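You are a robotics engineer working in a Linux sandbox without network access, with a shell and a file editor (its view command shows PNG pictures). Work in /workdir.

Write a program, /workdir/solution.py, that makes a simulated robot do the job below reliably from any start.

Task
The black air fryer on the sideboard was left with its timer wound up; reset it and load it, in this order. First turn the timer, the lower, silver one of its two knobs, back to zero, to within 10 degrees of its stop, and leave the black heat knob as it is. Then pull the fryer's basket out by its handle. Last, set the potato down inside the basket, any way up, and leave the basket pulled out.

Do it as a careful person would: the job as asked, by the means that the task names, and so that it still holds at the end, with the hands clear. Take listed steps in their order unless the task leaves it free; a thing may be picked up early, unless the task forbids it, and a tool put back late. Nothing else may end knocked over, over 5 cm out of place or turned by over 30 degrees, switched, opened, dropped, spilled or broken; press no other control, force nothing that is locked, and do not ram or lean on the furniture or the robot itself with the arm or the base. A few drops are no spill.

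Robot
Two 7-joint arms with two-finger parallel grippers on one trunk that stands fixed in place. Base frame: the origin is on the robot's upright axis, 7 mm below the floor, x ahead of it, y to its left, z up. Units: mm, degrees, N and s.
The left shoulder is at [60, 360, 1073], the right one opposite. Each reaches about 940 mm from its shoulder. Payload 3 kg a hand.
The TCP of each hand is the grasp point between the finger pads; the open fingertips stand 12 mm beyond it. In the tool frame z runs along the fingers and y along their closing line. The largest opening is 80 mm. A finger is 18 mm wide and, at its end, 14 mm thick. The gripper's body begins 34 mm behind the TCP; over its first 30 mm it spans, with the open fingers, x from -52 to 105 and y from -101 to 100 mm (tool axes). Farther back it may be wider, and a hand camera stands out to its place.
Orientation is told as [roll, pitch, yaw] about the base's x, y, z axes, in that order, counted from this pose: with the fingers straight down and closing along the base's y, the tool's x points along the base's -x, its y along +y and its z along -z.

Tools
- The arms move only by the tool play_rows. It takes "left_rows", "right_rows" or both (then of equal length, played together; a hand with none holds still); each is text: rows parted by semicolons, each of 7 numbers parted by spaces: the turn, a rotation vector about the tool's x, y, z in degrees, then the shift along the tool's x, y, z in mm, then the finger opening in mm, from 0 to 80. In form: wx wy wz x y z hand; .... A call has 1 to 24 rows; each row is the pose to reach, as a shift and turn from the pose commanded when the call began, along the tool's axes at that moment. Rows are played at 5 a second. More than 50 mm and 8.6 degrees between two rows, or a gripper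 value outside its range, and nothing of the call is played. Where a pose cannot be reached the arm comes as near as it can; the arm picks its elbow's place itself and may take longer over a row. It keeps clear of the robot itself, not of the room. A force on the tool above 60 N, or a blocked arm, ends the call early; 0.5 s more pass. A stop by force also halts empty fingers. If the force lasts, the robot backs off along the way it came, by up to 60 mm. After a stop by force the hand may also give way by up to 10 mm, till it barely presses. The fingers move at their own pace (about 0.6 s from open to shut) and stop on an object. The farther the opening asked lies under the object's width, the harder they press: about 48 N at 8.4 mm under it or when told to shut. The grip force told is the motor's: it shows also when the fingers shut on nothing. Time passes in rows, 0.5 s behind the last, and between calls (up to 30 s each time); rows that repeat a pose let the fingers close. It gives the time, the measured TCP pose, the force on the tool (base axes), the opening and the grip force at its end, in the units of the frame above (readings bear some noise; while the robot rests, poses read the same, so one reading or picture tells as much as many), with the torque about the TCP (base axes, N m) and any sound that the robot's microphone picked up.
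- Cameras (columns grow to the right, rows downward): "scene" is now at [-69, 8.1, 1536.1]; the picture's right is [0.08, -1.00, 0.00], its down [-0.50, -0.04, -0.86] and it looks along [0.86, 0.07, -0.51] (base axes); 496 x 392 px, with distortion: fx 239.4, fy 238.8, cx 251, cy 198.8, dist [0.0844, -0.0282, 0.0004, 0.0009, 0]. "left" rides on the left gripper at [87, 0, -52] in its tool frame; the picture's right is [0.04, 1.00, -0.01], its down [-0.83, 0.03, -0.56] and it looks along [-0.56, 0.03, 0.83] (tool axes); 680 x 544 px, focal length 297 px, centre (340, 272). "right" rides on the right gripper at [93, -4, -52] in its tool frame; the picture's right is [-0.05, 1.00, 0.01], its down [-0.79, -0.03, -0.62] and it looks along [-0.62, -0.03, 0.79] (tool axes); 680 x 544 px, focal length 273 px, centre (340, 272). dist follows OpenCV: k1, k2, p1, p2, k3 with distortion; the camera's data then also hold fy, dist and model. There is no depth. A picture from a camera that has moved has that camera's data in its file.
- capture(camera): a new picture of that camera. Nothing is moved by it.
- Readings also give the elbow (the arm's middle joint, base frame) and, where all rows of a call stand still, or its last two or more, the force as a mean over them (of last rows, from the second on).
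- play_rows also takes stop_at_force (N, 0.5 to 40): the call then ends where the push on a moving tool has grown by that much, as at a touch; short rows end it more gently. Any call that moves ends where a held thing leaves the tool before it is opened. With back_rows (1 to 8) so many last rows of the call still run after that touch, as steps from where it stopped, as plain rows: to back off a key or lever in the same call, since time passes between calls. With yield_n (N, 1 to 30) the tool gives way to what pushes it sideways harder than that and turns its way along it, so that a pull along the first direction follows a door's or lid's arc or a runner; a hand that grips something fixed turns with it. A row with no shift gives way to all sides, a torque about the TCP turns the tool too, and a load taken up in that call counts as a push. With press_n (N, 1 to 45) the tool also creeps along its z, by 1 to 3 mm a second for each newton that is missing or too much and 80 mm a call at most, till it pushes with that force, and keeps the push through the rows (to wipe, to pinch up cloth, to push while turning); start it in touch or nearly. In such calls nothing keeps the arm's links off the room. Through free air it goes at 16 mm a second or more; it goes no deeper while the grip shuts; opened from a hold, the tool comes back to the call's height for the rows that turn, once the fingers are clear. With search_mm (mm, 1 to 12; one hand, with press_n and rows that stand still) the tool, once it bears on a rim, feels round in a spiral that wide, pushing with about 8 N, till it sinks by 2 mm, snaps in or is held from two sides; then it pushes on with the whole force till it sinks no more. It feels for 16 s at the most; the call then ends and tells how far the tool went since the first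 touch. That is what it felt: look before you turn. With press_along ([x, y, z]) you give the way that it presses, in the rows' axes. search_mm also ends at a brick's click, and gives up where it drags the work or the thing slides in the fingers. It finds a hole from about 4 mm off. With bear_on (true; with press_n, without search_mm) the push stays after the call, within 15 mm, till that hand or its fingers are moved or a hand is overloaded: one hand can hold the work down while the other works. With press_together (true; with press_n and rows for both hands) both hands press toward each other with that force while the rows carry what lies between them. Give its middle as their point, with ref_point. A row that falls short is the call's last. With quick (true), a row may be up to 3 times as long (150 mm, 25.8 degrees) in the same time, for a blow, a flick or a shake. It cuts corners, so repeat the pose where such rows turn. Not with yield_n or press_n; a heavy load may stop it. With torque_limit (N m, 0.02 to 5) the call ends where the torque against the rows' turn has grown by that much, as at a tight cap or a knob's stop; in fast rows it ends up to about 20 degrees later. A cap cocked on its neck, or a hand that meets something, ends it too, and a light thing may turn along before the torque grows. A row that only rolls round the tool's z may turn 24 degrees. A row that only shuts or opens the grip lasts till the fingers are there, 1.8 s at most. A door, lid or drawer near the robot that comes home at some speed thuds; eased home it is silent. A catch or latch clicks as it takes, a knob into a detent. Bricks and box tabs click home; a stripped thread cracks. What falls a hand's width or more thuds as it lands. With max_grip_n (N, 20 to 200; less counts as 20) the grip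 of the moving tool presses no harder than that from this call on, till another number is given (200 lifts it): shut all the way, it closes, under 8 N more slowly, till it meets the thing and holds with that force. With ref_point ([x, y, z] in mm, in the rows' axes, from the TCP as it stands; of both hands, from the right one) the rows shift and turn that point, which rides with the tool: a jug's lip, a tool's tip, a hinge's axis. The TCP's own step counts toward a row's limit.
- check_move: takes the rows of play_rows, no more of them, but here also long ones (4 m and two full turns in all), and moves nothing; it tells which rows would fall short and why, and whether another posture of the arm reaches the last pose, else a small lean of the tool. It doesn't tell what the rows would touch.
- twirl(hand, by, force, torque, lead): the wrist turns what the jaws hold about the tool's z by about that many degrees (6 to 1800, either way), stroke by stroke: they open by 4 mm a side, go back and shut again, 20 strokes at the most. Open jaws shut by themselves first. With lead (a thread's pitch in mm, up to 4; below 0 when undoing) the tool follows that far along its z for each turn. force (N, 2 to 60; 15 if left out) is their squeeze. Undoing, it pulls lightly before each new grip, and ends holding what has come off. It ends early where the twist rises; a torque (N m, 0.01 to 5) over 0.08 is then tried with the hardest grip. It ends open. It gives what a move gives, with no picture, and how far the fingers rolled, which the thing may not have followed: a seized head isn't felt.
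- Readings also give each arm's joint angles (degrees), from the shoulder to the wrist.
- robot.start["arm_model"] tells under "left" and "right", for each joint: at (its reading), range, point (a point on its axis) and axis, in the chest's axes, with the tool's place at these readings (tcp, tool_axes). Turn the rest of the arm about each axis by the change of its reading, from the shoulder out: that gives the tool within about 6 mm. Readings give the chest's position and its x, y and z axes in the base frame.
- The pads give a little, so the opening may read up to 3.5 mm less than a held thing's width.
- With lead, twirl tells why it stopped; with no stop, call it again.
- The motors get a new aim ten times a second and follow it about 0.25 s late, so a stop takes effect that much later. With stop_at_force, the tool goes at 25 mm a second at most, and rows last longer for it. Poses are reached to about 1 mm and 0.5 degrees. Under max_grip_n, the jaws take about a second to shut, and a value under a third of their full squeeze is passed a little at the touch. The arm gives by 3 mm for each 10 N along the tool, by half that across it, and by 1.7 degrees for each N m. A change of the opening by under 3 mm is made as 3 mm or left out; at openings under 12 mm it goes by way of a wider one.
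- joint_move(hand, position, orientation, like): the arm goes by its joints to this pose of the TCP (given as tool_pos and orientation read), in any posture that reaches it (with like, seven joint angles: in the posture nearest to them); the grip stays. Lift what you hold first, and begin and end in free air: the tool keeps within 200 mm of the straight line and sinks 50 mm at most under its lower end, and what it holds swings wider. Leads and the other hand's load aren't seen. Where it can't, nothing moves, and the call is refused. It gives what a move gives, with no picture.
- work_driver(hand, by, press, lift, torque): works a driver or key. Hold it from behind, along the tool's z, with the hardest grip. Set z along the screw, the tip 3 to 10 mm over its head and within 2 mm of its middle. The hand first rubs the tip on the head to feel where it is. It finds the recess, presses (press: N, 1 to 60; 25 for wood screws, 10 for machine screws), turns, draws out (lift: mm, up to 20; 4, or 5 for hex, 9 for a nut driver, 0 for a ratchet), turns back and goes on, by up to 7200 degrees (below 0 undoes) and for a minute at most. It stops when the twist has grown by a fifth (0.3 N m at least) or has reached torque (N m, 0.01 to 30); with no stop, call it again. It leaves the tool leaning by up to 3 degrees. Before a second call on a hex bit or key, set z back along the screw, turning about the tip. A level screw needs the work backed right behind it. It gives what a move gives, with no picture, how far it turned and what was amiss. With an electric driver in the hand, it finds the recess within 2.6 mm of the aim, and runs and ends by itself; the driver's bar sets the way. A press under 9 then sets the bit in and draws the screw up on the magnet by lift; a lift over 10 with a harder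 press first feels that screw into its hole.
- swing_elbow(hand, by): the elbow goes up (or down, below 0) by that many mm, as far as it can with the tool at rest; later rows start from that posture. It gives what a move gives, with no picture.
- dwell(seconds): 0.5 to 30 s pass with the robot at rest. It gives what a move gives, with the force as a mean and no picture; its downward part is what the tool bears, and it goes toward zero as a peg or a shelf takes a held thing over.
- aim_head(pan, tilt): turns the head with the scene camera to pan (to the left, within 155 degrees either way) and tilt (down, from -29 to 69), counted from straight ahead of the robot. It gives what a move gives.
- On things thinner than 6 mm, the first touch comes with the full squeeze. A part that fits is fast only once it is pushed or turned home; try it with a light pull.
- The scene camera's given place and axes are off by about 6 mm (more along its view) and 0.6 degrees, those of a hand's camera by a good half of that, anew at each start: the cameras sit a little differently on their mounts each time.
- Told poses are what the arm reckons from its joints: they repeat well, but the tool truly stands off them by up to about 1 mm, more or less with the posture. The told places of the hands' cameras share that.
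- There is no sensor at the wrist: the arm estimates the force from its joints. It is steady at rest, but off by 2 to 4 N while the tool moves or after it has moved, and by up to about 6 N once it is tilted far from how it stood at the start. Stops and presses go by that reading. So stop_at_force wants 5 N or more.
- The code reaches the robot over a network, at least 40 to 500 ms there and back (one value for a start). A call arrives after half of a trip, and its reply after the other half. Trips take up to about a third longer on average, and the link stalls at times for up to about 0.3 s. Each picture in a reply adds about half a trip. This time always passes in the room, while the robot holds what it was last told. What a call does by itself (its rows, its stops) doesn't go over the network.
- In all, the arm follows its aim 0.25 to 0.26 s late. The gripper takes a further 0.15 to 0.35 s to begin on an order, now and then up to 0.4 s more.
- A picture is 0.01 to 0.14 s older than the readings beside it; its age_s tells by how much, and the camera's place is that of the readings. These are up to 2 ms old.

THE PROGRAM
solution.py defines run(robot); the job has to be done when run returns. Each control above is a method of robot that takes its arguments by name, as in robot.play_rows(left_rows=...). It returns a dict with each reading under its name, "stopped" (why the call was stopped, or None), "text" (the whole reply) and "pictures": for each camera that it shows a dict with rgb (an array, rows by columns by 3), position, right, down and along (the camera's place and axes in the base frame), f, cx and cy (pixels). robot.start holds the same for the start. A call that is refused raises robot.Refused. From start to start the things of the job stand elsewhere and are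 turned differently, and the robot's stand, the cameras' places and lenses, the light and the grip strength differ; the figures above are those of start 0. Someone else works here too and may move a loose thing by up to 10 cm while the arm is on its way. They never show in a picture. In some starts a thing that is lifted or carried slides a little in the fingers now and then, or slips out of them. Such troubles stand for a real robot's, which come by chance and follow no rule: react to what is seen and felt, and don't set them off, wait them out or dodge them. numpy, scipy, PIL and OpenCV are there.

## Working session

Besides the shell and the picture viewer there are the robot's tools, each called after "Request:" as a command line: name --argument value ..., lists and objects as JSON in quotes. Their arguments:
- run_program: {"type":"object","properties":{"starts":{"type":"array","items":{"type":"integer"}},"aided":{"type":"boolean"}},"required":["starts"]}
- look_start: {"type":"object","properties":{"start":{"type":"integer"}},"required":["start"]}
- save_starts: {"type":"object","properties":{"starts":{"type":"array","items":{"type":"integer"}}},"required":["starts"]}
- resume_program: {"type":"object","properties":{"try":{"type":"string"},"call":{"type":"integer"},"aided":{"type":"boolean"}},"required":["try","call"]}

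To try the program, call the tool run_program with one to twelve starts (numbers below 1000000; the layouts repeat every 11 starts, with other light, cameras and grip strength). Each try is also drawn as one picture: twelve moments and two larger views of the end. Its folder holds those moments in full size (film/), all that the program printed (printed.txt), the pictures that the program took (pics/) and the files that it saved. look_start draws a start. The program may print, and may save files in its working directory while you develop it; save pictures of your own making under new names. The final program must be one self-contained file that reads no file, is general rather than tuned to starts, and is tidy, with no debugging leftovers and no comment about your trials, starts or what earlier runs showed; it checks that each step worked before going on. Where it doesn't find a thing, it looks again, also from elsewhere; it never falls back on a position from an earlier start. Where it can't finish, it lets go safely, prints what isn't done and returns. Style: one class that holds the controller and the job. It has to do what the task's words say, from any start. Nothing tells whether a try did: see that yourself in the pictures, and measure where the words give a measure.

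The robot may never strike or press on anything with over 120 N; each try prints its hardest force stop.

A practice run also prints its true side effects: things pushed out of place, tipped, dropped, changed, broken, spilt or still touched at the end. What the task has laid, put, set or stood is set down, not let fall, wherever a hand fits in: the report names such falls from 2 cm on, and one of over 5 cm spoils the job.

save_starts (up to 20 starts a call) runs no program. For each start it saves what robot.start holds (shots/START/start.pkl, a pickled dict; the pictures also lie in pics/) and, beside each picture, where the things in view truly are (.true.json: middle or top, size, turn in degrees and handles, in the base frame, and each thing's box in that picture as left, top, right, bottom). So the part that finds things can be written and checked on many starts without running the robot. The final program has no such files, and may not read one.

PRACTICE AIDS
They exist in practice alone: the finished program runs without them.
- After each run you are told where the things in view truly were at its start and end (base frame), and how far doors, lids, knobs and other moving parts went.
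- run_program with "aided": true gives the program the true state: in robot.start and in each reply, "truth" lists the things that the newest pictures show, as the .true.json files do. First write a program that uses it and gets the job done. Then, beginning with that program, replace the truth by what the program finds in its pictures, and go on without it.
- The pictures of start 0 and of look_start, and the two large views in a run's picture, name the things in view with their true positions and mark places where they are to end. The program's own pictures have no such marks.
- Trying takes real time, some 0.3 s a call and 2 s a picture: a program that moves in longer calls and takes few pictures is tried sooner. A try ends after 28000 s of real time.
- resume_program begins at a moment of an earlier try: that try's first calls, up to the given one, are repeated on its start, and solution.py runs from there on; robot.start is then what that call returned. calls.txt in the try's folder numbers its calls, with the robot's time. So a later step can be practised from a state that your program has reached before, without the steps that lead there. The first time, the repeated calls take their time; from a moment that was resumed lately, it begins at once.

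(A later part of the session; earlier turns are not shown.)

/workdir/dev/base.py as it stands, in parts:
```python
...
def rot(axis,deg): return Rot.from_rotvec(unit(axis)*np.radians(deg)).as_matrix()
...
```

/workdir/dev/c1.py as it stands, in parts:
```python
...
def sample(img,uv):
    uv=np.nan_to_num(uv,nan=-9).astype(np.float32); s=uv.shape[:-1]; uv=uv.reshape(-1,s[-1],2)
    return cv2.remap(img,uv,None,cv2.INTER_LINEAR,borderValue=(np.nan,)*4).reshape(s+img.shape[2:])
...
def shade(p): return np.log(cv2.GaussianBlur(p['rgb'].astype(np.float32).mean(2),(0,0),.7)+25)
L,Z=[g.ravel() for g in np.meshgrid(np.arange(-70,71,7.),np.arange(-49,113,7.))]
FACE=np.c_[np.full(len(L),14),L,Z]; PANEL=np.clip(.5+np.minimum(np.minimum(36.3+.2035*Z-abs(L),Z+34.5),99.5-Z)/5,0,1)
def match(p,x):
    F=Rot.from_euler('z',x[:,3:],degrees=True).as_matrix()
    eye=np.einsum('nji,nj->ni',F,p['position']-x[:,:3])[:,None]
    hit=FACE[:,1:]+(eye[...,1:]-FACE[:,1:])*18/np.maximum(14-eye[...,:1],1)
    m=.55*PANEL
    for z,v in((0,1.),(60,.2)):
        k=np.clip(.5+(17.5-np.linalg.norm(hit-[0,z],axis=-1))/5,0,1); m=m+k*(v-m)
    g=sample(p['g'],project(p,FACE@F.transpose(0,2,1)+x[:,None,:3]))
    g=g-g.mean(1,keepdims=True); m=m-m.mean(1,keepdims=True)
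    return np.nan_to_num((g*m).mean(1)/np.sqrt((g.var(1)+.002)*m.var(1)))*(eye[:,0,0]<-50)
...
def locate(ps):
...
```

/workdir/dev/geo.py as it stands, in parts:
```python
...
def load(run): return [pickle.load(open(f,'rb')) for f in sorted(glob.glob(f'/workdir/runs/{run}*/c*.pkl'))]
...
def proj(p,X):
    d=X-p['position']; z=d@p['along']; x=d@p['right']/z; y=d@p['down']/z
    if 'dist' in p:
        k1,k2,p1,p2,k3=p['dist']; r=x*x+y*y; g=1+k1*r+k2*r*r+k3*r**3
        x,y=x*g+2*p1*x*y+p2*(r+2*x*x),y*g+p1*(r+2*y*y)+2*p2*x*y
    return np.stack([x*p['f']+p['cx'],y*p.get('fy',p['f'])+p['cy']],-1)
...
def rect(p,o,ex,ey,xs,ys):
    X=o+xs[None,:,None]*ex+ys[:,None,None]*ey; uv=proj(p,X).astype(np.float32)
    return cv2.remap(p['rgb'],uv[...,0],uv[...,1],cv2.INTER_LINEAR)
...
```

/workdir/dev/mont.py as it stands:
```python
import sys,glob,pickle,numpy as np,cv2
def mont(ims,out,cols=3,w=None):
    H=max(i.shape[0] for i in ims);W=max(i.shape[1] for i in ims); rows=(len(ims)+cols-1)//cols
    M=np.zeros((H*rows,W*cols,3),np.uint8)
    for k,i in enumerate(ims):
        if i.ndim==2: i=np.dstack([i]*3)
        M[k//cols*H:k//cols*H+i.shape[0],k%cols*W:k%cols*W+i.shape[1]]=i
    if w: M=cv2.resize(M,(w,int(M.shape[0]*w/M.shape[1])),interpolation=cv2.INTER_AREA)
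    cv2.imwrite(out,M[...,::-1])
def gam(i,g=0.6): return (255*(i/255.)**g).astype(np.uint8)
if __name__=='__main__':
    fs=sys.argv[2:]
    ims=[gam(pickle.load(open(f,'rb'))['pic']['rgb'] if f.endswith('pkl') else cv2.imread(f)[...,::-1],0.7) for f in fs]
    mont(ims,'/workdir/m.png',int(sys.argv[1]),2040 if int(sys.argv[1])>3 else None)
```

View /workdir/m.png

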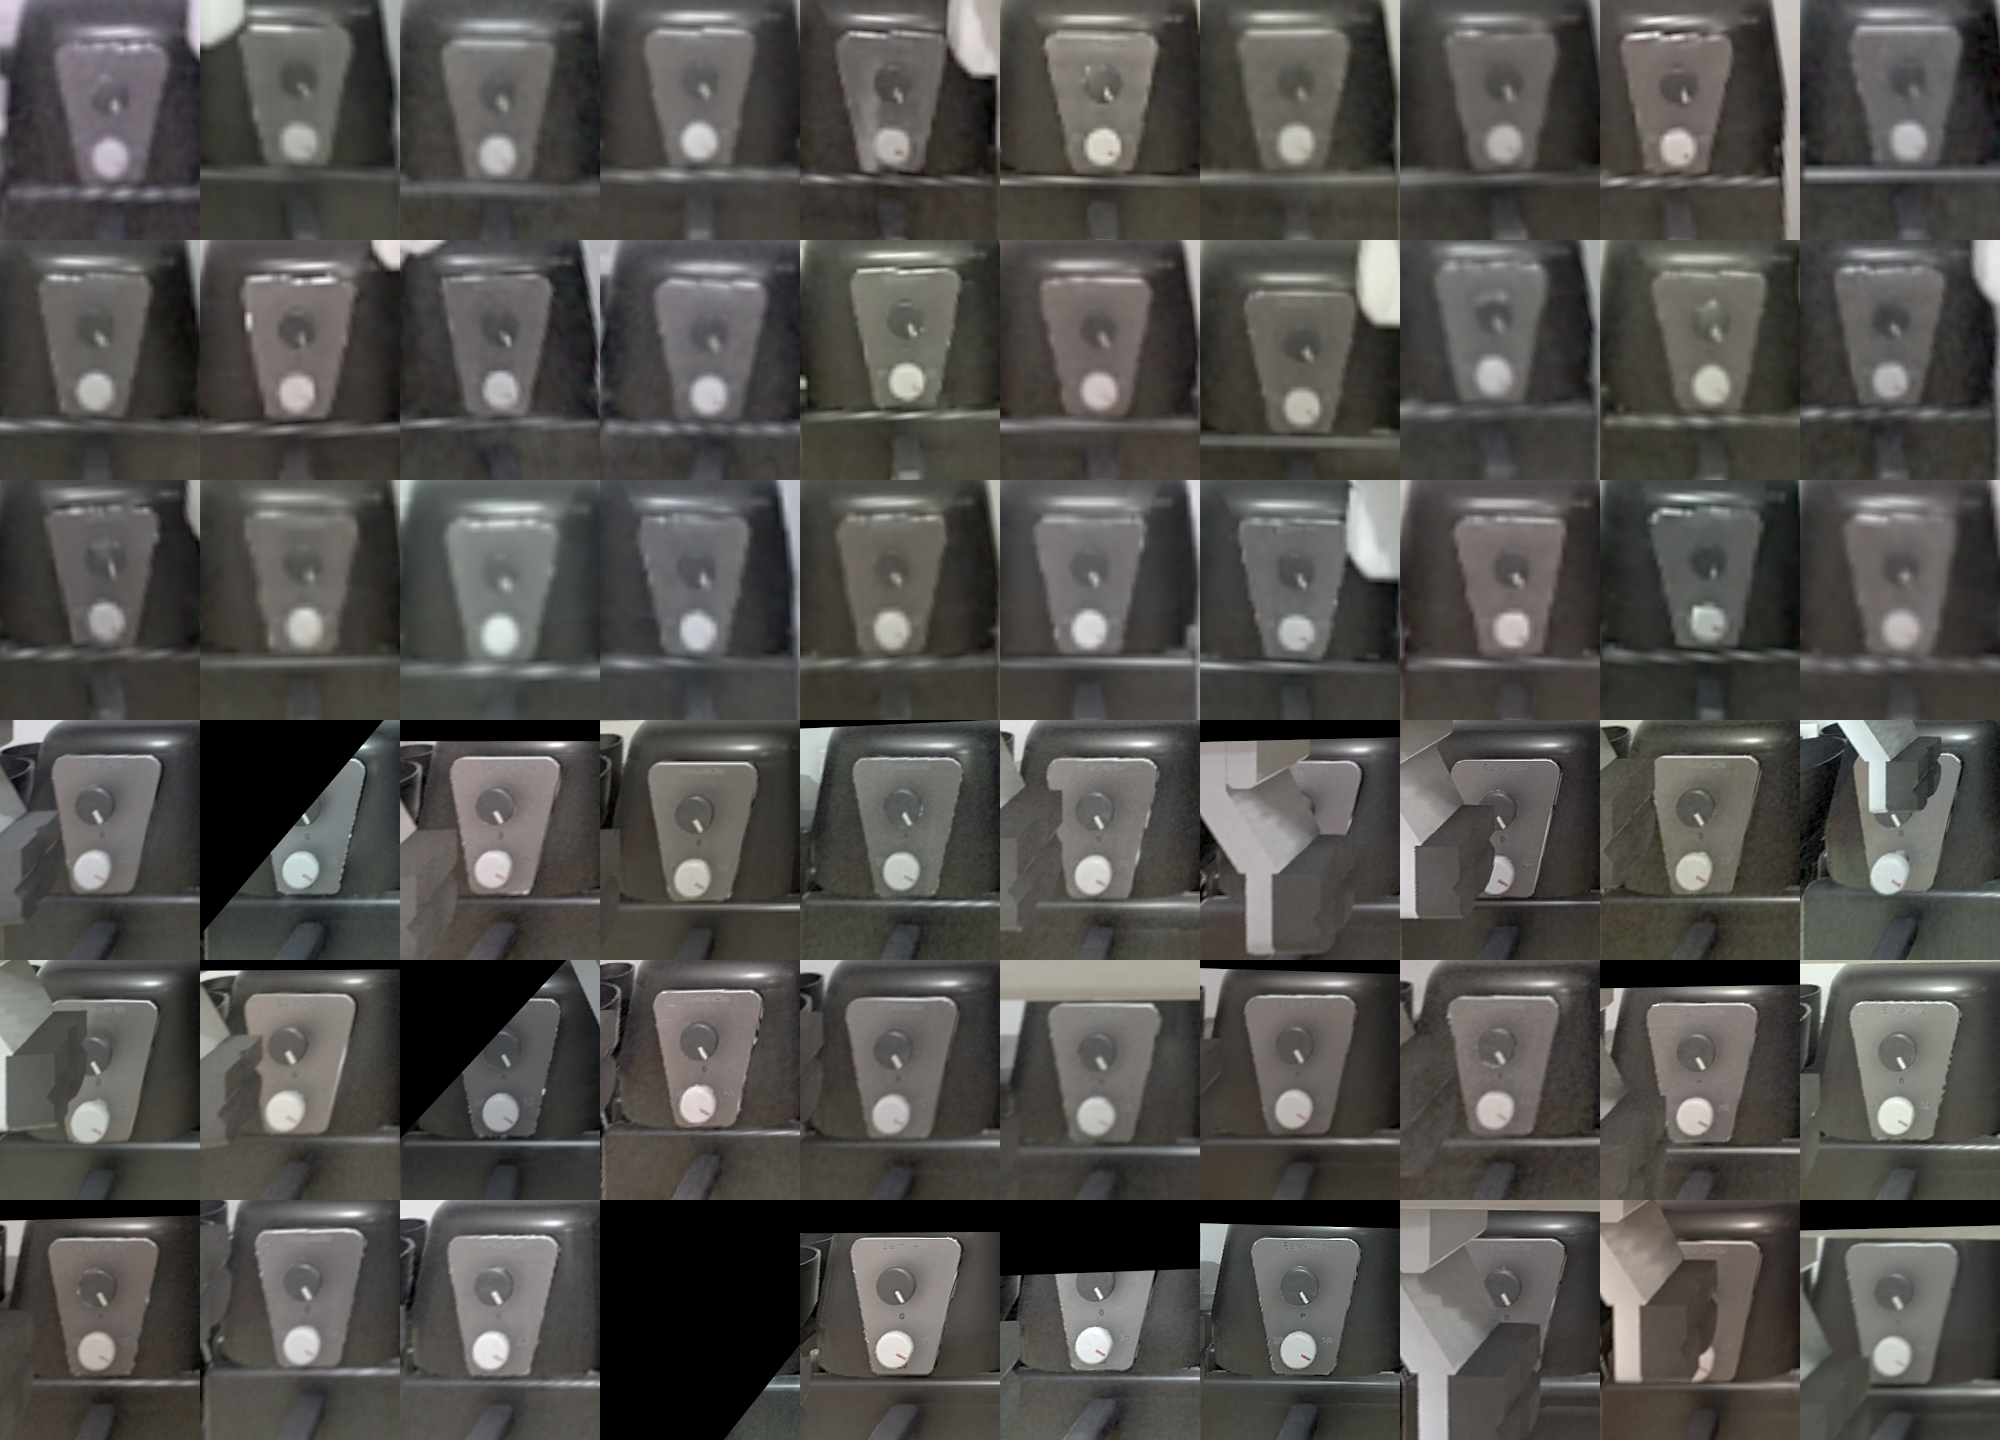

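```bash
cd /workdir && sed -i 's/np.arange(-49,113,7.)/np.arange(-35,92,7.)/; s/m=.55\*PANEL/m=.42*PANEL/' dev/c1.py && python3 dev/c1.py
```

```text
0 [-13.  -9.   6.] -4.7 [ 0.88 -0.2   0.88] | false [ 0.74  0.72 -0.51] 1.4
1 [1. 6. 5.] -1.1 [0.92 0.88 0.  ] | false [-0.17  0.7  -0.04] 1.0
2 [ 3.  1. -5.] -0.9 [0.93 0.73 0.87] | false [0.58 0.67 0.  ] 1.3
3 [-0. -0.  8.] 1.7 [0.94 0.1  0.83] | false [0.7  0.63 0.73] 1.4
4 [ 45.   6. -24.] 0.6 [ 0.9  -0.09  0.89] | false [0.48 0.67 0.56] 1.2
5 [ 4. -0. -2.] 0.4 [0.93 0.45 0.89] | false [ 0.76  0.08 -0.01] 1.2
6 [-10.   8.  10.] 1.4 [0.94 0.59 0.27] | false [0.05 0.64 0.37] 1.0
7 [-16.  -0.  13.] 1.9 [0.94 0.85 0.07] | false [0.4  0.64 0.62] 1.2
8 [ 51.  20. -28.] 3.1 [ 0.92 -0.14  0.86] | false [ 0.8  -0.58  0.27] 1.3
9 [-3. -5. 10.] -0.1 [0.92 0.16 0.73] | false [-0.17  0.74  0.67] 1.3
10 [-0.  4. -2.] -2.6 [0.9  0.71 0.64] | false [0.61 0.59 0.  ] 1.3
11 [ 4.  4. -3.] -0.2 [ 0.93 -0.27  0.88] | false [ 0.16 -0.3   0.73] 1.3
12 [-8.  5.  5.] 1.7 [0.95 0.84 0.  ] | false [0.79 0.09 0.  ] 1.4
13 [-2. -7.  8.] 1.3 [0.83 0.   0.94] | false [0.65 0.66 0.71] 1.3
14 [-17.  -6.  14.] 1.4 [0.93 0.56 0.93] | false [0.42 0.7  0.59] 1.4
15 [ 13.   2. -10.] 1.2 [ 0.93 -0.12  0.92] | false [ 0.69  0.72 -0.32] 1.2
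16 [  5.   4. -16.] -6.2 [0.87 0.7  0.73] | false [0.6  0.63 0.1 ] 1.3
17 [20.  6. -4.] 2.1 [ 0.88 -0.06  0.87] | false [0.24 0.56 0.74] 1.3
18 [-24.  -8.  14.] 1.3 [ 0.93 -0.08  0.89] | false [ 0.46  0.75 -0.1 ] 1.3
19 [26.  9. -6.] 2.1 [ 0.95 -0.01  0.78] | false [0.61 0.65 0.71] 1.3
20 [-1. -2.  5.] -1.3 [0.9  0.38 0.91] | false [0.74 0.75 0.08] 1.4
21 [14. -3. -3.] 0.6 [0.93 0.8  0.94] | false [-0.33  0.64  0.46] 1.3
22 [-5. -1. -1.] -0.4 [0.94 0.62 0.92] | false [ 0.55  0.73 -0.04] 1.4
23 [1. 7. 0.] -2.8 [0.94 0.75 0.  ] | false [0.79 0.03 0.  ] 1.2
24 [ 27.   8. -14.] 3.9 [0.94 0.   0.92] | false [0.56 0.59 0.  ] 1.4
25 [-19.  10.  11.] 3.4 [ 0.96 -0.1   0.  ] | false [0.77 0.09 0.39] 1.3
26 [ 36.   7. -21.] 0.9 [0.74 0.   0.91] | false [ 0.81  0.64 -0.05] 1.2
27 [ 21. -11. -11.] 3.1 [ 0.94  0.73 -0.02] | false [0.69 0.   0.  ] 1.4
28 [-47.  -0.  30.] -7.9 [ 0.94  0.56 -0.27] | false [ 0.26 -0.16  0.77] 1.4
29 [ 2.  0. -5.] 2.1 [0.91 0.53 0.93] | false [ 0.01  0.73 -0.25] 1.4
30 [-5. -1.  7.] 5.7 [0.93 0.62 0.8 ] | false [0.35 0.46 0.69] 1.4
31 [14.  3. -9.] 2.7 [0.93 0.35 0.93] | false [0.71 0.   0.54] 1.3
32 [-0. -3. -2.] 2.0 [0.93 0.63 0.93] | false [-0.06  0.64  0.75] 1.3
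33 [ 49.   9. -30.] 7.7 [0.69 0.15 0.91] | false [0.69 0.75 0.  ] 1.3
34 [ 3. -2.  0.] -0.8 [0.89 0.8  0.94] | false [0.82 0.25 0.  ] 1.4
35 [ 24.  10. -18.] 2.7 [ 0.93 -0.14  0.92] | false [-0.31  0.72  0.44] 1.3
36 [18.  9. -4.] 3.5 [ 0.93 -0.17  0.92] | false [ 0.66  0.7  -0.31] 1.4
37 [-4. -7.  4.] 9.9 [0.88 0.42 0.79] | false [0.69 0.26 0.6 ] 1.3
38 [-5.  2.  3.] 2.2 [0.89 0.72 0.72] | false [-0.22  0.05  0.75] 1.4
39 [ 9. -8. -6.] 0.6 [0.91 0.78 0.61] | false [0.74 0.   0.  ] 1.3
```

```bash
cd /workdir && cat > dev/f1.py <<'EOF'
from c1 import *
from scipy.optimize import least_squares
RUNS=[1]+list(range(11,22))
def data(s):
    D=[pickle.load(open(f,'rb')) for f in sorted(glob.glob(f'/workdir/runs/008_start{s}/c*.pkl'))]
    for d in D: d['pic']['g']=shade(d['pic'])
    T=D[0]['T']; o=np.array(T['air fryer timer']['centre']); a=np.array(T['air fryer timer']['axis'])
    return [d['pic'] for d in D],np.r_[o,np.degrees(np.arctan2(a[1],a[0]))],D
# edge point: position, outward normal, thickness, polarity
M0=dict(ta=-8,tt=6,tr=17,ha=-5,ht=6,hr=18,hz=60,hl=0,w0=33.2,w1=42.4,w2=52.6,a0=12,a1=12,a2=16,ab=12,zb=-34.5,at=19,zt=99.5,pl=0,pt=2)
def model(m):
    t=np.arange(24)*np.pi/12; n=np.c_[0*t,np.cos(t),np.sin(t)]; E=[]
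    E+=[np.c_[n*m['tr']+[m['ta'],0,0],n,0*t+m['tt'],0*t-1],np.c_[n*m['hr']+[m['ha'],m['hl'],m['hz']],n,0*t+m['ht'],0*t+1]]
    z=np.linspace(-20,80,16); k=[-15,30,80]
    w=np.polyval(np.polyfit(k,[m['w0'],m['w1'],m['w2']],2),z); a=np.polyval(np.polyfit(k,[m['a0'],m['a1'],m['a2']],2),z)
    for s in(1,-1): E+=[np.c_[a,s*w+m['pl'],z,np.tile([0,s*.98,-.2,m['pt'],-1],(16,1))]]
    E+=[[[m['ab'],l,m['zb'],0,0,-1,m['pt'],-1] for l in np.linspace(-18,18,6)],[[m['at'],l,m['zt'],0,0,1,m['pt'],-1] for l in np.linspace(-38,38,10)]]
    return np.vstack(E)
def cam(p,c):
    A=np.column_stack([p['right'],p['down'],p['along']]); B=A@Rot.from_rotvec(c[3:],degrees=True).as_matrix()
    return dict(p,position=p['position']+A@c[:3],right=B[:,0],down=B[:,1],along=B[:,2])
def outline(p,x,E):
    p=cam(p,x[4:]); F=rot(UP,x[3]); eye=(p['position']-x[:3])@F
    X=E[:,:3].copy(); X[:,0]+=E[:,6]*(((eye-X)*E[:,3:6]).sum(1)>0)
    uv=proj(p,X@F.T+x[:3]); t=proj(p,(X+np.cross([1,0,0],E[:,3:6]))@F.T+x[:3])-uv
    n=np.c_[t[:,1],-t[:,0]]; return uv,n/np.linalg.norm(n,axis=1,keepdims=True)
def find(p,x,E,reach):
    uv,n=outline(p,x,E); s=np.arange(-reach,reach+.1,.5)
    g=sample(p['lin'],uv[:,None]+n[:,None]*s[:,None]); d=ndi.gaussian_filter1d(g,1.5,axis=1,order=1,mode='nearest')*E[:,7:]/(g.mean(1,keepdims=True)+25)
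    d=np.nan_to_num(d); i=d[:,1:-1].argmax(1)+1; a,b,c=(d[np.arange(len(d)),i+k] for k in(-1,0,1))
    ok=(b>.012)&(b>a)&(b>=c); off=s[i]+.25*(a-c)/np.minimum(a-2*b+c,-1e-9)
    return uv+n*np.where(ok,off,0)[:,None],n*ok[:,None]
def resid(ps,x,E,obs): return np.concatenate([((outline(p,x,E)[0]-uv)*n).sum(1) for p,(uv,n) in zip(ps,obs)])
SIG=np.array([2.5,2.5,3.5,.3,.3,.3])
def fit(ps,x,E,reaches=(12,6,3,3)):
    for p in ps: p['lin']=np.exp(p['g'])-25
    for r in reaches:
        obs=[find(p,x,E,r) for p in ps]; w=1/(1+(resid(ps,x,E,obs)/(r/3))**2)**.5
        x=least_squares(lambda y:np.r_[resid(ps,y,E,obs)*w,y[4:]/SIG],x,loss='soft_l1').x
    return x,obs
if __name__=='__main__':
    np.set_printoptions(precision=2)
    S=[data(s) for s in RUNS]; m=dict(M0); X=[np.r_[t,np.zeros(6)] for _,t,_ in S]; keys=list(m)
    for it in range(3):
        E=model(m); R=[fit(ps[1:7],x,E,(12,6,3,3) if it==0 else (3,)) for (ps,t,_),x in zip(S,X)]
        def f(v):
            E=model(dict(zip(keys,v))); Y=v[len(keys):].reshape(-1,10)
            return np.concatenate([np.r_[resid(ps[1:7],y,E,r[1]),y[4:]/SIG,(y[:4]-t)/[1,1,1,.4]] for (ps,t,_),y,r in zip(S,Y,R)])
        v=least_squares(f,np.r_[list(m.values()),np.concatenate([r[0] for r in R])],loss='soft_l1',max_nfev=6).x
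        m=dict(zip(keys,v)); X=v[len(keys):].reshape(-1,10); print({k:round(float(u),2) for k,u in m.items()},np.abs(f(v)).mean())
    pickle.dump((m,X),open('dev/model.pkl','wb')); E=model(m)
    for (ps,t,_),x in zip(S,X):
        y,obs=fit(ps[1:7],x,E,(3,3)); r=resid(ps[1:7],y,E,obs).reshape(6,-1)
        print((y[:3]-t[:3])@rot(UP,t[3]),round(y[3]-t[3],2),y[4:],np.abs(r).mean(1),[int(o[1].any(1).sum()) for o in obs])
EOF
time python3 dev/f1.py
```

```text
{'ta': -0.32, 'tt': 5.91, 'tr': 16.47, 'ha': 4.37, 'ht': 4.23, 'hr': 18.39, 'hz': 59.5, 'hl': 0.08, 'w0': 33.63, 'w1': 43.11, 'w2': 53.91, 'a0': 20.74, 'a1': 22.82, 'a2': 26.06, 'ab': 19.66, 'zb': -33.95, 'at': 28.66, 'zt': 99.44, 'pl': 0.13, 'pt': 1.24} 0.4428044592208071
{'ta': -6.8, 'tt': 5.75, 'tr': 16.41, 'ha': -1.83, 'ht': 3.99, 'hr': 18.48, 'hz': 59.46, 'hl': 0.03, 'w0': 33.77, 'w1': 43.37, 'w2': 54.34, 'a0': 14.54, 'a1': 17.26, 'a2': 20.55, 'ab': 13.35, 'zb': -34.04, 'at': 22.57, 'zt': 99.5, 'pl': 0.2, 'pt': 1.31} 0.39394802042218713
{'ta': -6.74, 'tt': 5.82, 'tr': 16.42, 'ha': -1.75, 'ht': 3.98, 'hr': 18.51, 'hz': 59.55, 'hl': 0.04, 'w0': 33.84, 'w1': 43.44, 'w2': 54.46, 'a0': 14.67, 'a1': 17.45, 'a2': 20.99, 'ab': 13.54, 'zb': -34.12, 'at': 22.66, 'zt': 99.61, 'pl': 0.23, 'pt': 1.32} 0.3866735082676587
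[ 0.85 -0.33  0.86] 0.23 [-4.74 -1.58  2.45  0.    0.29  0.32] [0.33 0.25 0.35 0.26 0.47 0.53] [96, 96, 92, 96, 95, 85]
[-0.84 -0.68  0.74] -0.11 [ 2.09  0.02  3.58  0.06 -0.22  0.04] [0.24 0.27 0.3  0.29 0.45 0.67] [96, 96, 89, 96, 96, 84]
[ 0.06 -0.25  0.67] 0.24 [ 2.01  1.31 -0.23 -0.35  0.31  0.04] [0.29 0.3  0.4  0.27 0.43 0.6 ] [95, 96, 87, 96, 96, 86]
[ 0.09 -0.16 -0.47] 0.15 [-2.97  4.4   4.14 -0.28 -0.4   0.26] [0.3  0.3  0.35 0.28 0.43 0.54] [95, 96, 91, 96, 96, 86]
[ 0.13 -0.66  0.2 ] 0.2 [-3.64  2.8   0.34 -0.31  0.01 -0.28] [0.26 0.37 0.48 0.3  0.43 0.59] [96, 96, 89, 96, 96, 91]
[ 0.21 -0.45  0.26] -0.27 [ 1.17  3.02  0.91  0.27 -0.13  0.27] [0.23 0.34 0.37 0.39 0.43 0.66] [95, 96, 91, 96, 91, 78]
[-0.44  0.2   0.84] -0.12 [-1.13  5.01 -4.36 -0.14 -0.15 -0.02] [0.27 0.31 0.4  0.27 0.47 0.54] [96, 96, 89, 96, 93, 84]
[ 0.49 -0.05  0.27] 0.05 [-5.19  3.86 -4.31 -0.08 -0.12  0.05] [0.38 0.31 0.49 0.3  0.44 0.59] [95, 96, 90, 96, 95, 89]
[-0.04 -0.39  0.63] 0.28 [ 1.    0.31 -1.07  0.03 -0.32 -0.35] [0.29 0.24 0.32 0.29 0.35 0.51] [95, 96, 87, 96, 96, 88]
[ 0.36 -1.79 -0.03] -0.34 [ 0.29  3.63  0.83 -0.19 -0.37 -0.27] [0.3  0.3  0.43 0.39 0.37 0.54] [95, 96, 87, 96, 95, 84]
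[-0.32 -0.7   1.48] 0.11 [ 0.35 -1.2   0.15 -0.62  0.41  0.14] [0.37 0.34 0.32 0.28 0.47 0.62] [95, 96, 88, 96, 95, 86]
[-0.49 -1.42  0.43] -0.19 [-3.09 -2.33 -5.87  0.02 -0.02 -0.09] [0.32 0.29 0.29 0.26 0.4  0.5 ] [95, 96, 88, 96, 96, 87]
real	0m22.862s
user	0m25.582s
sys	0m0.588s
```

```bash
cd /workdir && cat > dev/f2.py <<'EOF'
from f1 import *
np.set_printoptions(precision=1)
m,X=pickle.load(open('dev/model.pkl','rb')); E=model(m)
for s,xr in zip(RUNS,X):
    ps,t,_=data(s); t0=time.time()
    r=locate([ps[1]]); x=np.r_[r[0][1],np.zeros(6)]; e=lambda y: np.r_[(y[:3]-xr[:3])@rot(UP,t[3]),y[3]-xr[3]]
    x1,_=fit(ps[1:2],x,E); x2,_=fit(ps[1:3],x1,E,(20,8,3)); x3,_=fit([ps[1],ps[2],ps[4]],x2,E); x4,_=fit(ps[1:5],x3,E)
    print(s,r[0][2].round(2)*100,e(x),e(x1),e(x2),e(x3),e(x4),(x4-xr)[4:],round(time.time()-t0,1))
EOF
python3 dev/f2.py; python3 dev/mont.py 4 runs/005*/c*.pkl runs/007*/c*.pkl; ls runs/005* runs/007* runs/004*
```

```text
1 [88.] [ 0.3 -3.   0.1 -1.5] [-2.6 -3.4  0.8  0.1] [-3.  -0.6  0.9  0.1] [-0.8 -0.1  0.1 -0.1] [ 0.2  0.1 -0.   0. ] [ 0.8 -0.8 -0.  -0.2 -0.2 -0.2] 0.5
11 [87.] [-0.8  0.9  0.8 -0.5] [-3.9  0.8  1.7 -0.3] [-2.9 -0.4  0.2 -0.4] [-2.3 -0.3  0.3 -0.2] [-0.1  0.1  0.1 -0.1] [ 0.2  0.1 -0.1  0.  -0.  -0.1] 0.5
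12 [88.] [ 5.1  4.   1.7 -0.7] [-0.3  3.7  2.  -0.1] [ 0.9  0.5  0.3 -0.1] [ 0.1  0.  -0.  -0.2] [-0.  0. -0.  0.] [ 0.3 -0.2  0.1 -0.1 -0.1 -0.1] 0.5
13 [90.] [ 3.3 -4.2  7.2  1. ] [-0.4 -3.8  7.4 -0.2] [-1.5 -0.1  0.6  0.2] [-2.2 -0.3  0.2 -0.1] [ 0.   0.   0.  -0.1] [-0.8  0.6  0.3  0.2  0.2  0.1] 0.5
14 [89.] [ 6.6 -3.6  2.   0.3] [ 1.2 -4.1  3.4 -0.8] [ 0.7  0.4  0.4 -0.4] [-0.4 -0.1  0.2 -0.4] [-0.2  0.   0.1 -0.1] [ 0.6  0.3 -0.3  0.  -0.1 -0.1] 0.5
15 [89.] [ 2.2  1.9  1.8 -1.5] [0.2 1.6 2.1 0.4] [ 1.4  0.6 -0.2  0.2] [-1.3 -0.2  0.2  0.2] [ 0.3  0.  -0.   0.1] [-0.2 -0.5 -0.2 -0.1  0.1 -0. ] 0.5
16 [91.] [ 8.  -0.2  2.1  0.7] [ 5.9 -0.5  1.9 -0.2] [ 6.3  1.9 -0.8  0. ] [ 0.6  0.2 -0.1  0.1] [ 0.1  0.  -0.  -0.1] [-0.   0.4 -0.1  0.1 -0.   0. ] 0.5
17 [90.] [ 9.3 -4.6  0.8  0.1] [ 4.2 -4.6  2.  -0.3] [ 4.3  1.6 -0.  -0. ] [-0.3 -0.   0.1 -0.1] [-0.1  0.   0.  -0.1] [-0.4  0.3  0.4  0.1  0.1  0.1] 0.5
18 [90.] [ 4.4 -0.4 -2.1 -0.6] [-0.7 -0.8 -0.3 -0.8] [ 0.2  0.4 -0.3 -0.4] [-2.  -0.2  0.2 -0.4] [-0.2  0.1  0.  -0.2] [-0.1  0.2  0.1  0.   0.  -0. ] 0.5
19 [89.] [ 4.9 -2.   2.6  0.3] [ 0.4 -1.8  4.1 -1. ] [ 0.8  0.6 -0.5 -0.6] [-1.8 -0.2  0.2 -0.4] [-0.4  0.   0.  -0.4] [-0.4  1.   0.4  0.3  0.1  0.1] 0.5
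20 [90.] [4.5 3.1 0.3 0.5] [-1.3  2.8  0.7 -0.2] [-0.7  0.3  0.7 -0. ] [-1.8 -0.3  0.2 -0.3] [-0.2 -0.   0.  -0.2] [-0.1  0.6 -0.   0.1  0.   0. ] 0.5
21 [91.] [ 5.4 -2.6 -5.1  0.1] [ 2.3 -2.8 -4.4 -0.6] [ 2.5  1.1  0.1 -0.2] [-1.8 -0.2  0.2 -0.3] [-0.4 -0.   0.1 -0.2] [ 0.1  0.6  0.1  0.1 -0.   0. ] 0.5
runs/004_start9:
c01_left.pkl
c02_left.pkl
c03_left.pkl
c04_left.pkl
c05_left.pkl
c06_left.pkl
c07_left.pkl
c08_left.pkl
c09_left.pkl
c10_left.pkl
c11_left.pkl
c12_left.pkl
c13_left.pkl
c14_left.pkl
c15_left.pkl
c16_left.pkl
c17_left.pkl
c18_left.pkl
c19_left.pkl
c20_left.pkl
c21_left.pkl
c22_left.pkl
c23_left.pkl
c24_left.pkl
c25_left.pkl
c26_left.pkl
c27_left.pkl
c28_left.pkl
c29_left.pkl
c30_left.pkl
c31_left.pkl
calls.txt
film
film.png
pics
printed.txt
solution.py

runs/005_start10:
c01_left.pkl
c02_left.pkl
c03_left.pkl
c04_left.pkl
c05_left.pkl
c06_left.pkl
c07_left.pkl
c08_left.pkl
c09_left.pkl
c10_left.pkl
c11_left.pkl
c12_left.pkl
c13_left.pkl
c14_left.pkl
c15_scene.pkl
c16_right.pkl
calls.txt
film
film.png
pics
printed.txt
solution.py

runs/007_start5:
c01_left.pkl
c02_right.pkl
c03_left.pkl
c04_right.pkl
c05_left.pkl
c06_right.pkl
c07_right.pkl
c08_right.pkl
c09_right.pkl
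c10_right.pkl
c11_right.pkl
calls.txt
film
film.png
pics
printed.txt
solution.py
```

View /workdir/m.png

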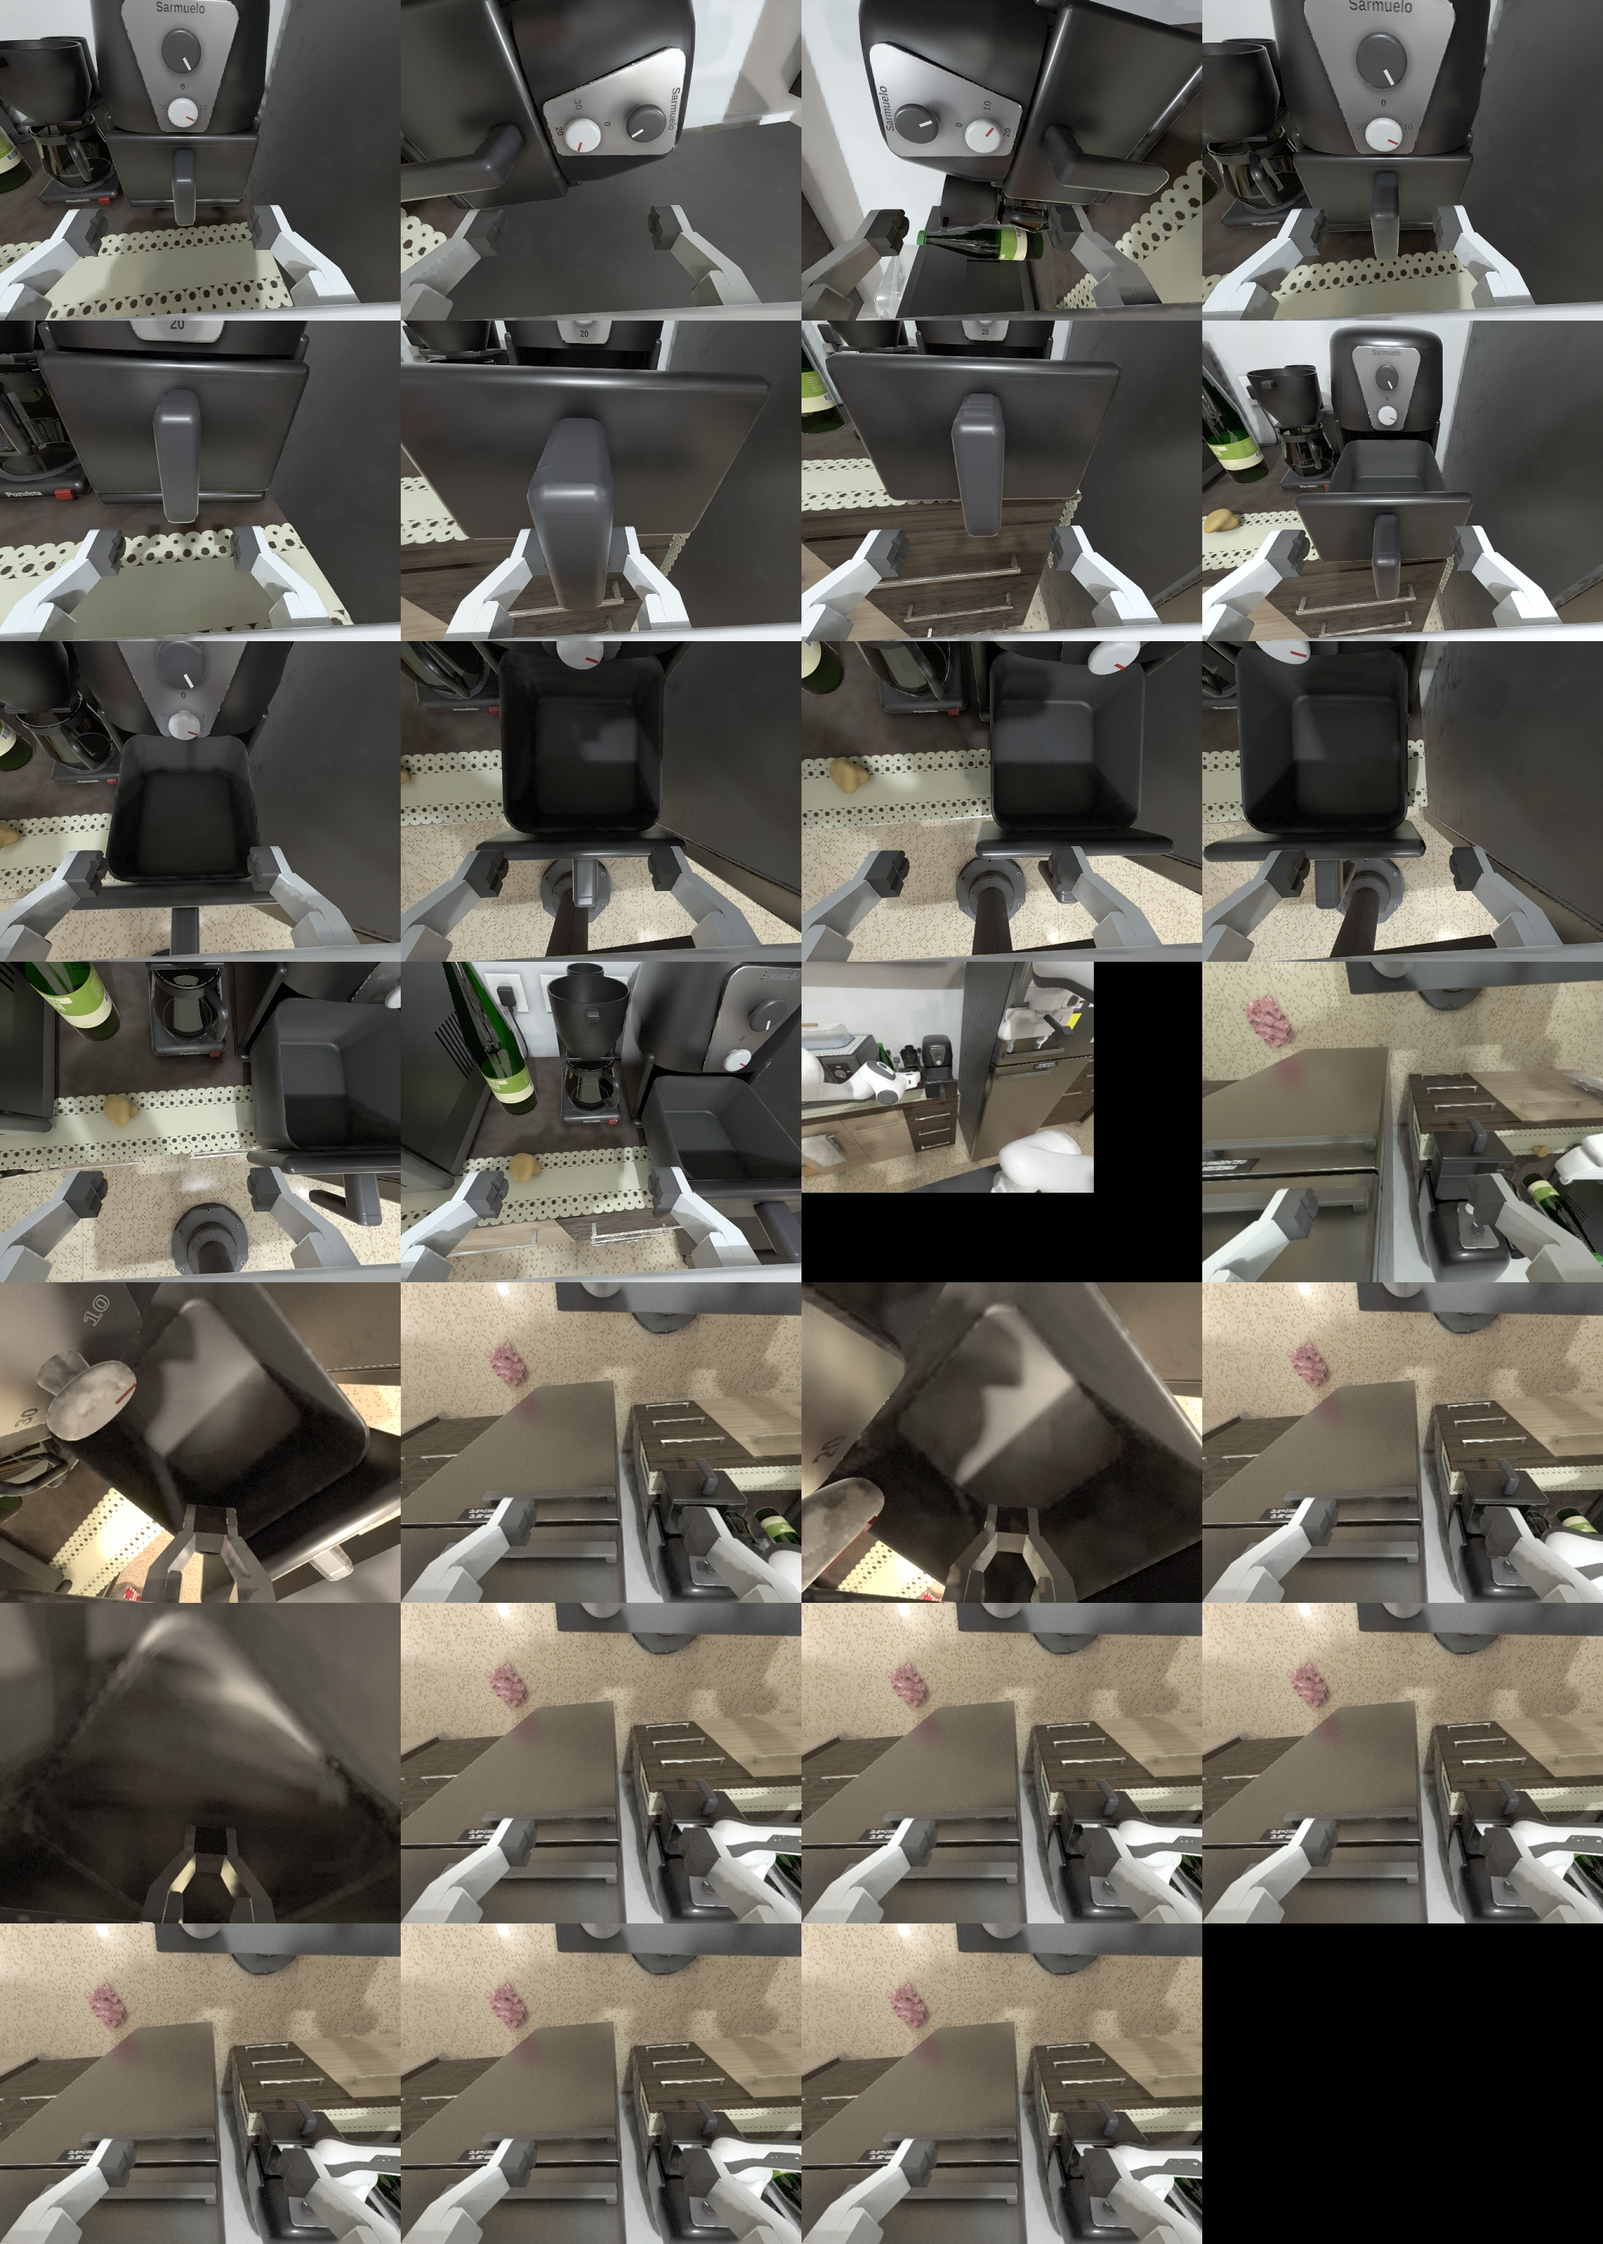

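```bash
cd /workdir && cat > dev/p1.py <<'EOF'
from f1 import *
m,X=pickle.load(open('dev/model.pkl','rb')); ims=[]
for s,x in zip(RUNS,X):
    ps,t,D=data(s); F=rot(UP,x[3])
    for i in (8,9):
        p=cam(ps[i],x[4:]); xs=np.arange(600,-200,-1.6); ys=np.arange(80,-240,-1.6)
        ims.append(gam(rect(p,x[:3]-215*UP,F[:,1],F[:,0],xs,ys),.8))
mont(ims,'m.png',4)
EOF
python3 dev/p1.py; sed -n 1,60p dev/e5.py; grep -h "q \[" runs/007*/printed.txt | cut -c1-200 | head -12
```

```text
import warnings; warnings.simplefilter('ignore')
np.set_printoptions(precision=1,suppress=True,linewidth=150)
def run(robot):
    D=Dev(robot)
    t=D.T['air fryer timer']; a=unit(t['axis']); c=np.array(t['centre']); l=np.cross(UP,a); F=np.column_stack([a,l,UP])
    p=D.pose('right')[0]
    D.move('right',np.array([280,p[1]+30,1350.]))
    D.move('right',np.array([280,-330,1350.]))
    A=BArm(robot.start,'left'); known=set(robot.start)
    def go(p,R,jm=False,tag='',**k):
        if jm:
            Q,ok=A.bik(p,R); Q=Q[ok]; q=Q[np.argmin(np.linalg.norm(Q-jm,axis=1))]
            r=D.jm('left',p,R,q)
        else: r=D.move('left',p,R,**k)
        print(tag,(D.pose('left')[0]-c)@F,'F',r['left_contact_force']@F,np.array(r['left_joint angles']).round(),(r['stopped'] or '')[:60],[k for k in r if 'reach' in k]); return r
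    W=lambda *x: c+F@np.array(x,float)
    Rf=frame(a,UP)
    go(c-a*150,Rf,[30,25,10,110,-130,60,-30])
    h=c-a*35-UP*118
    go(h-a*30,Rf,grip=60)
    go(h,Rf,stop_at_force=8)
    go(h,Rf,grip=0,max_grip_n=60,hold=5)
    r=go(h-a*190,Rf,mm=8,stop_at_force=40,yield_n=8)
    r=go(h-a*206,Rf,mm=2,stop_at_force=8)
    go(*D.pose('left'),grip=60,hold=3)
    go(h-a*250,Rf,grip=80)
    go(h-a*250+UP*160,Rf,grip=0)
    go(W(-150,0,50),rot(l,50)@Rf)
    Rd=frame(-UP,a)
    go(W(-120,0,0),Rd); go(W(-120,0,-85),Rd,stop_at_force=6,tag='in')
    for tag,v in(('left wall',(-120,100,-85)),('right wall',(-120,-100,-85)),('rim by body',(-120,0,-130))):
        go(W(*v),Rd,mm=4 if 'wall' in tag else 2,stop_at_force=6,tag=tag); go(W(-120,0,-85),Rd)
    go(W(-120,0,-68),Rd);go(W(-165,0,-68),Rd,mm=2,stop_at_force=6,tag='front wall'); go(W(-120,0,-68),Rd); go(W(-120,0,0),Rd)
    R=F@frame(-UP,rot(UP,-48)@[1,0,0])@rot([0,1,0],15); p=W(-45,-10,-155)
    go(p-R[:,2]*150-a*10,R); D.cap('left'); D.cap('right')
    go(p-R[:,2]*100,R,stop_at_force=6,tag='above'); D.cap('left'); D.cap('right')
    r=go(p,R,mm=4.5,stop_at_force=6,tag='insert'); D.cap('left'); D.cap('right')
    p=D.pose('left')[0]-R[:,2]*3
    for tag,v in(('+l',l),('-l',-l),('-a',-a),('down',-UP),('+a',a)):
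        go(p+v*22,R,mm=1,stop_at_force=5,tag=tag); D.cap('right'); print(D.T['air fryer basket']['now'],D.T['air fryer basket']['centre']); go(p,R)
```

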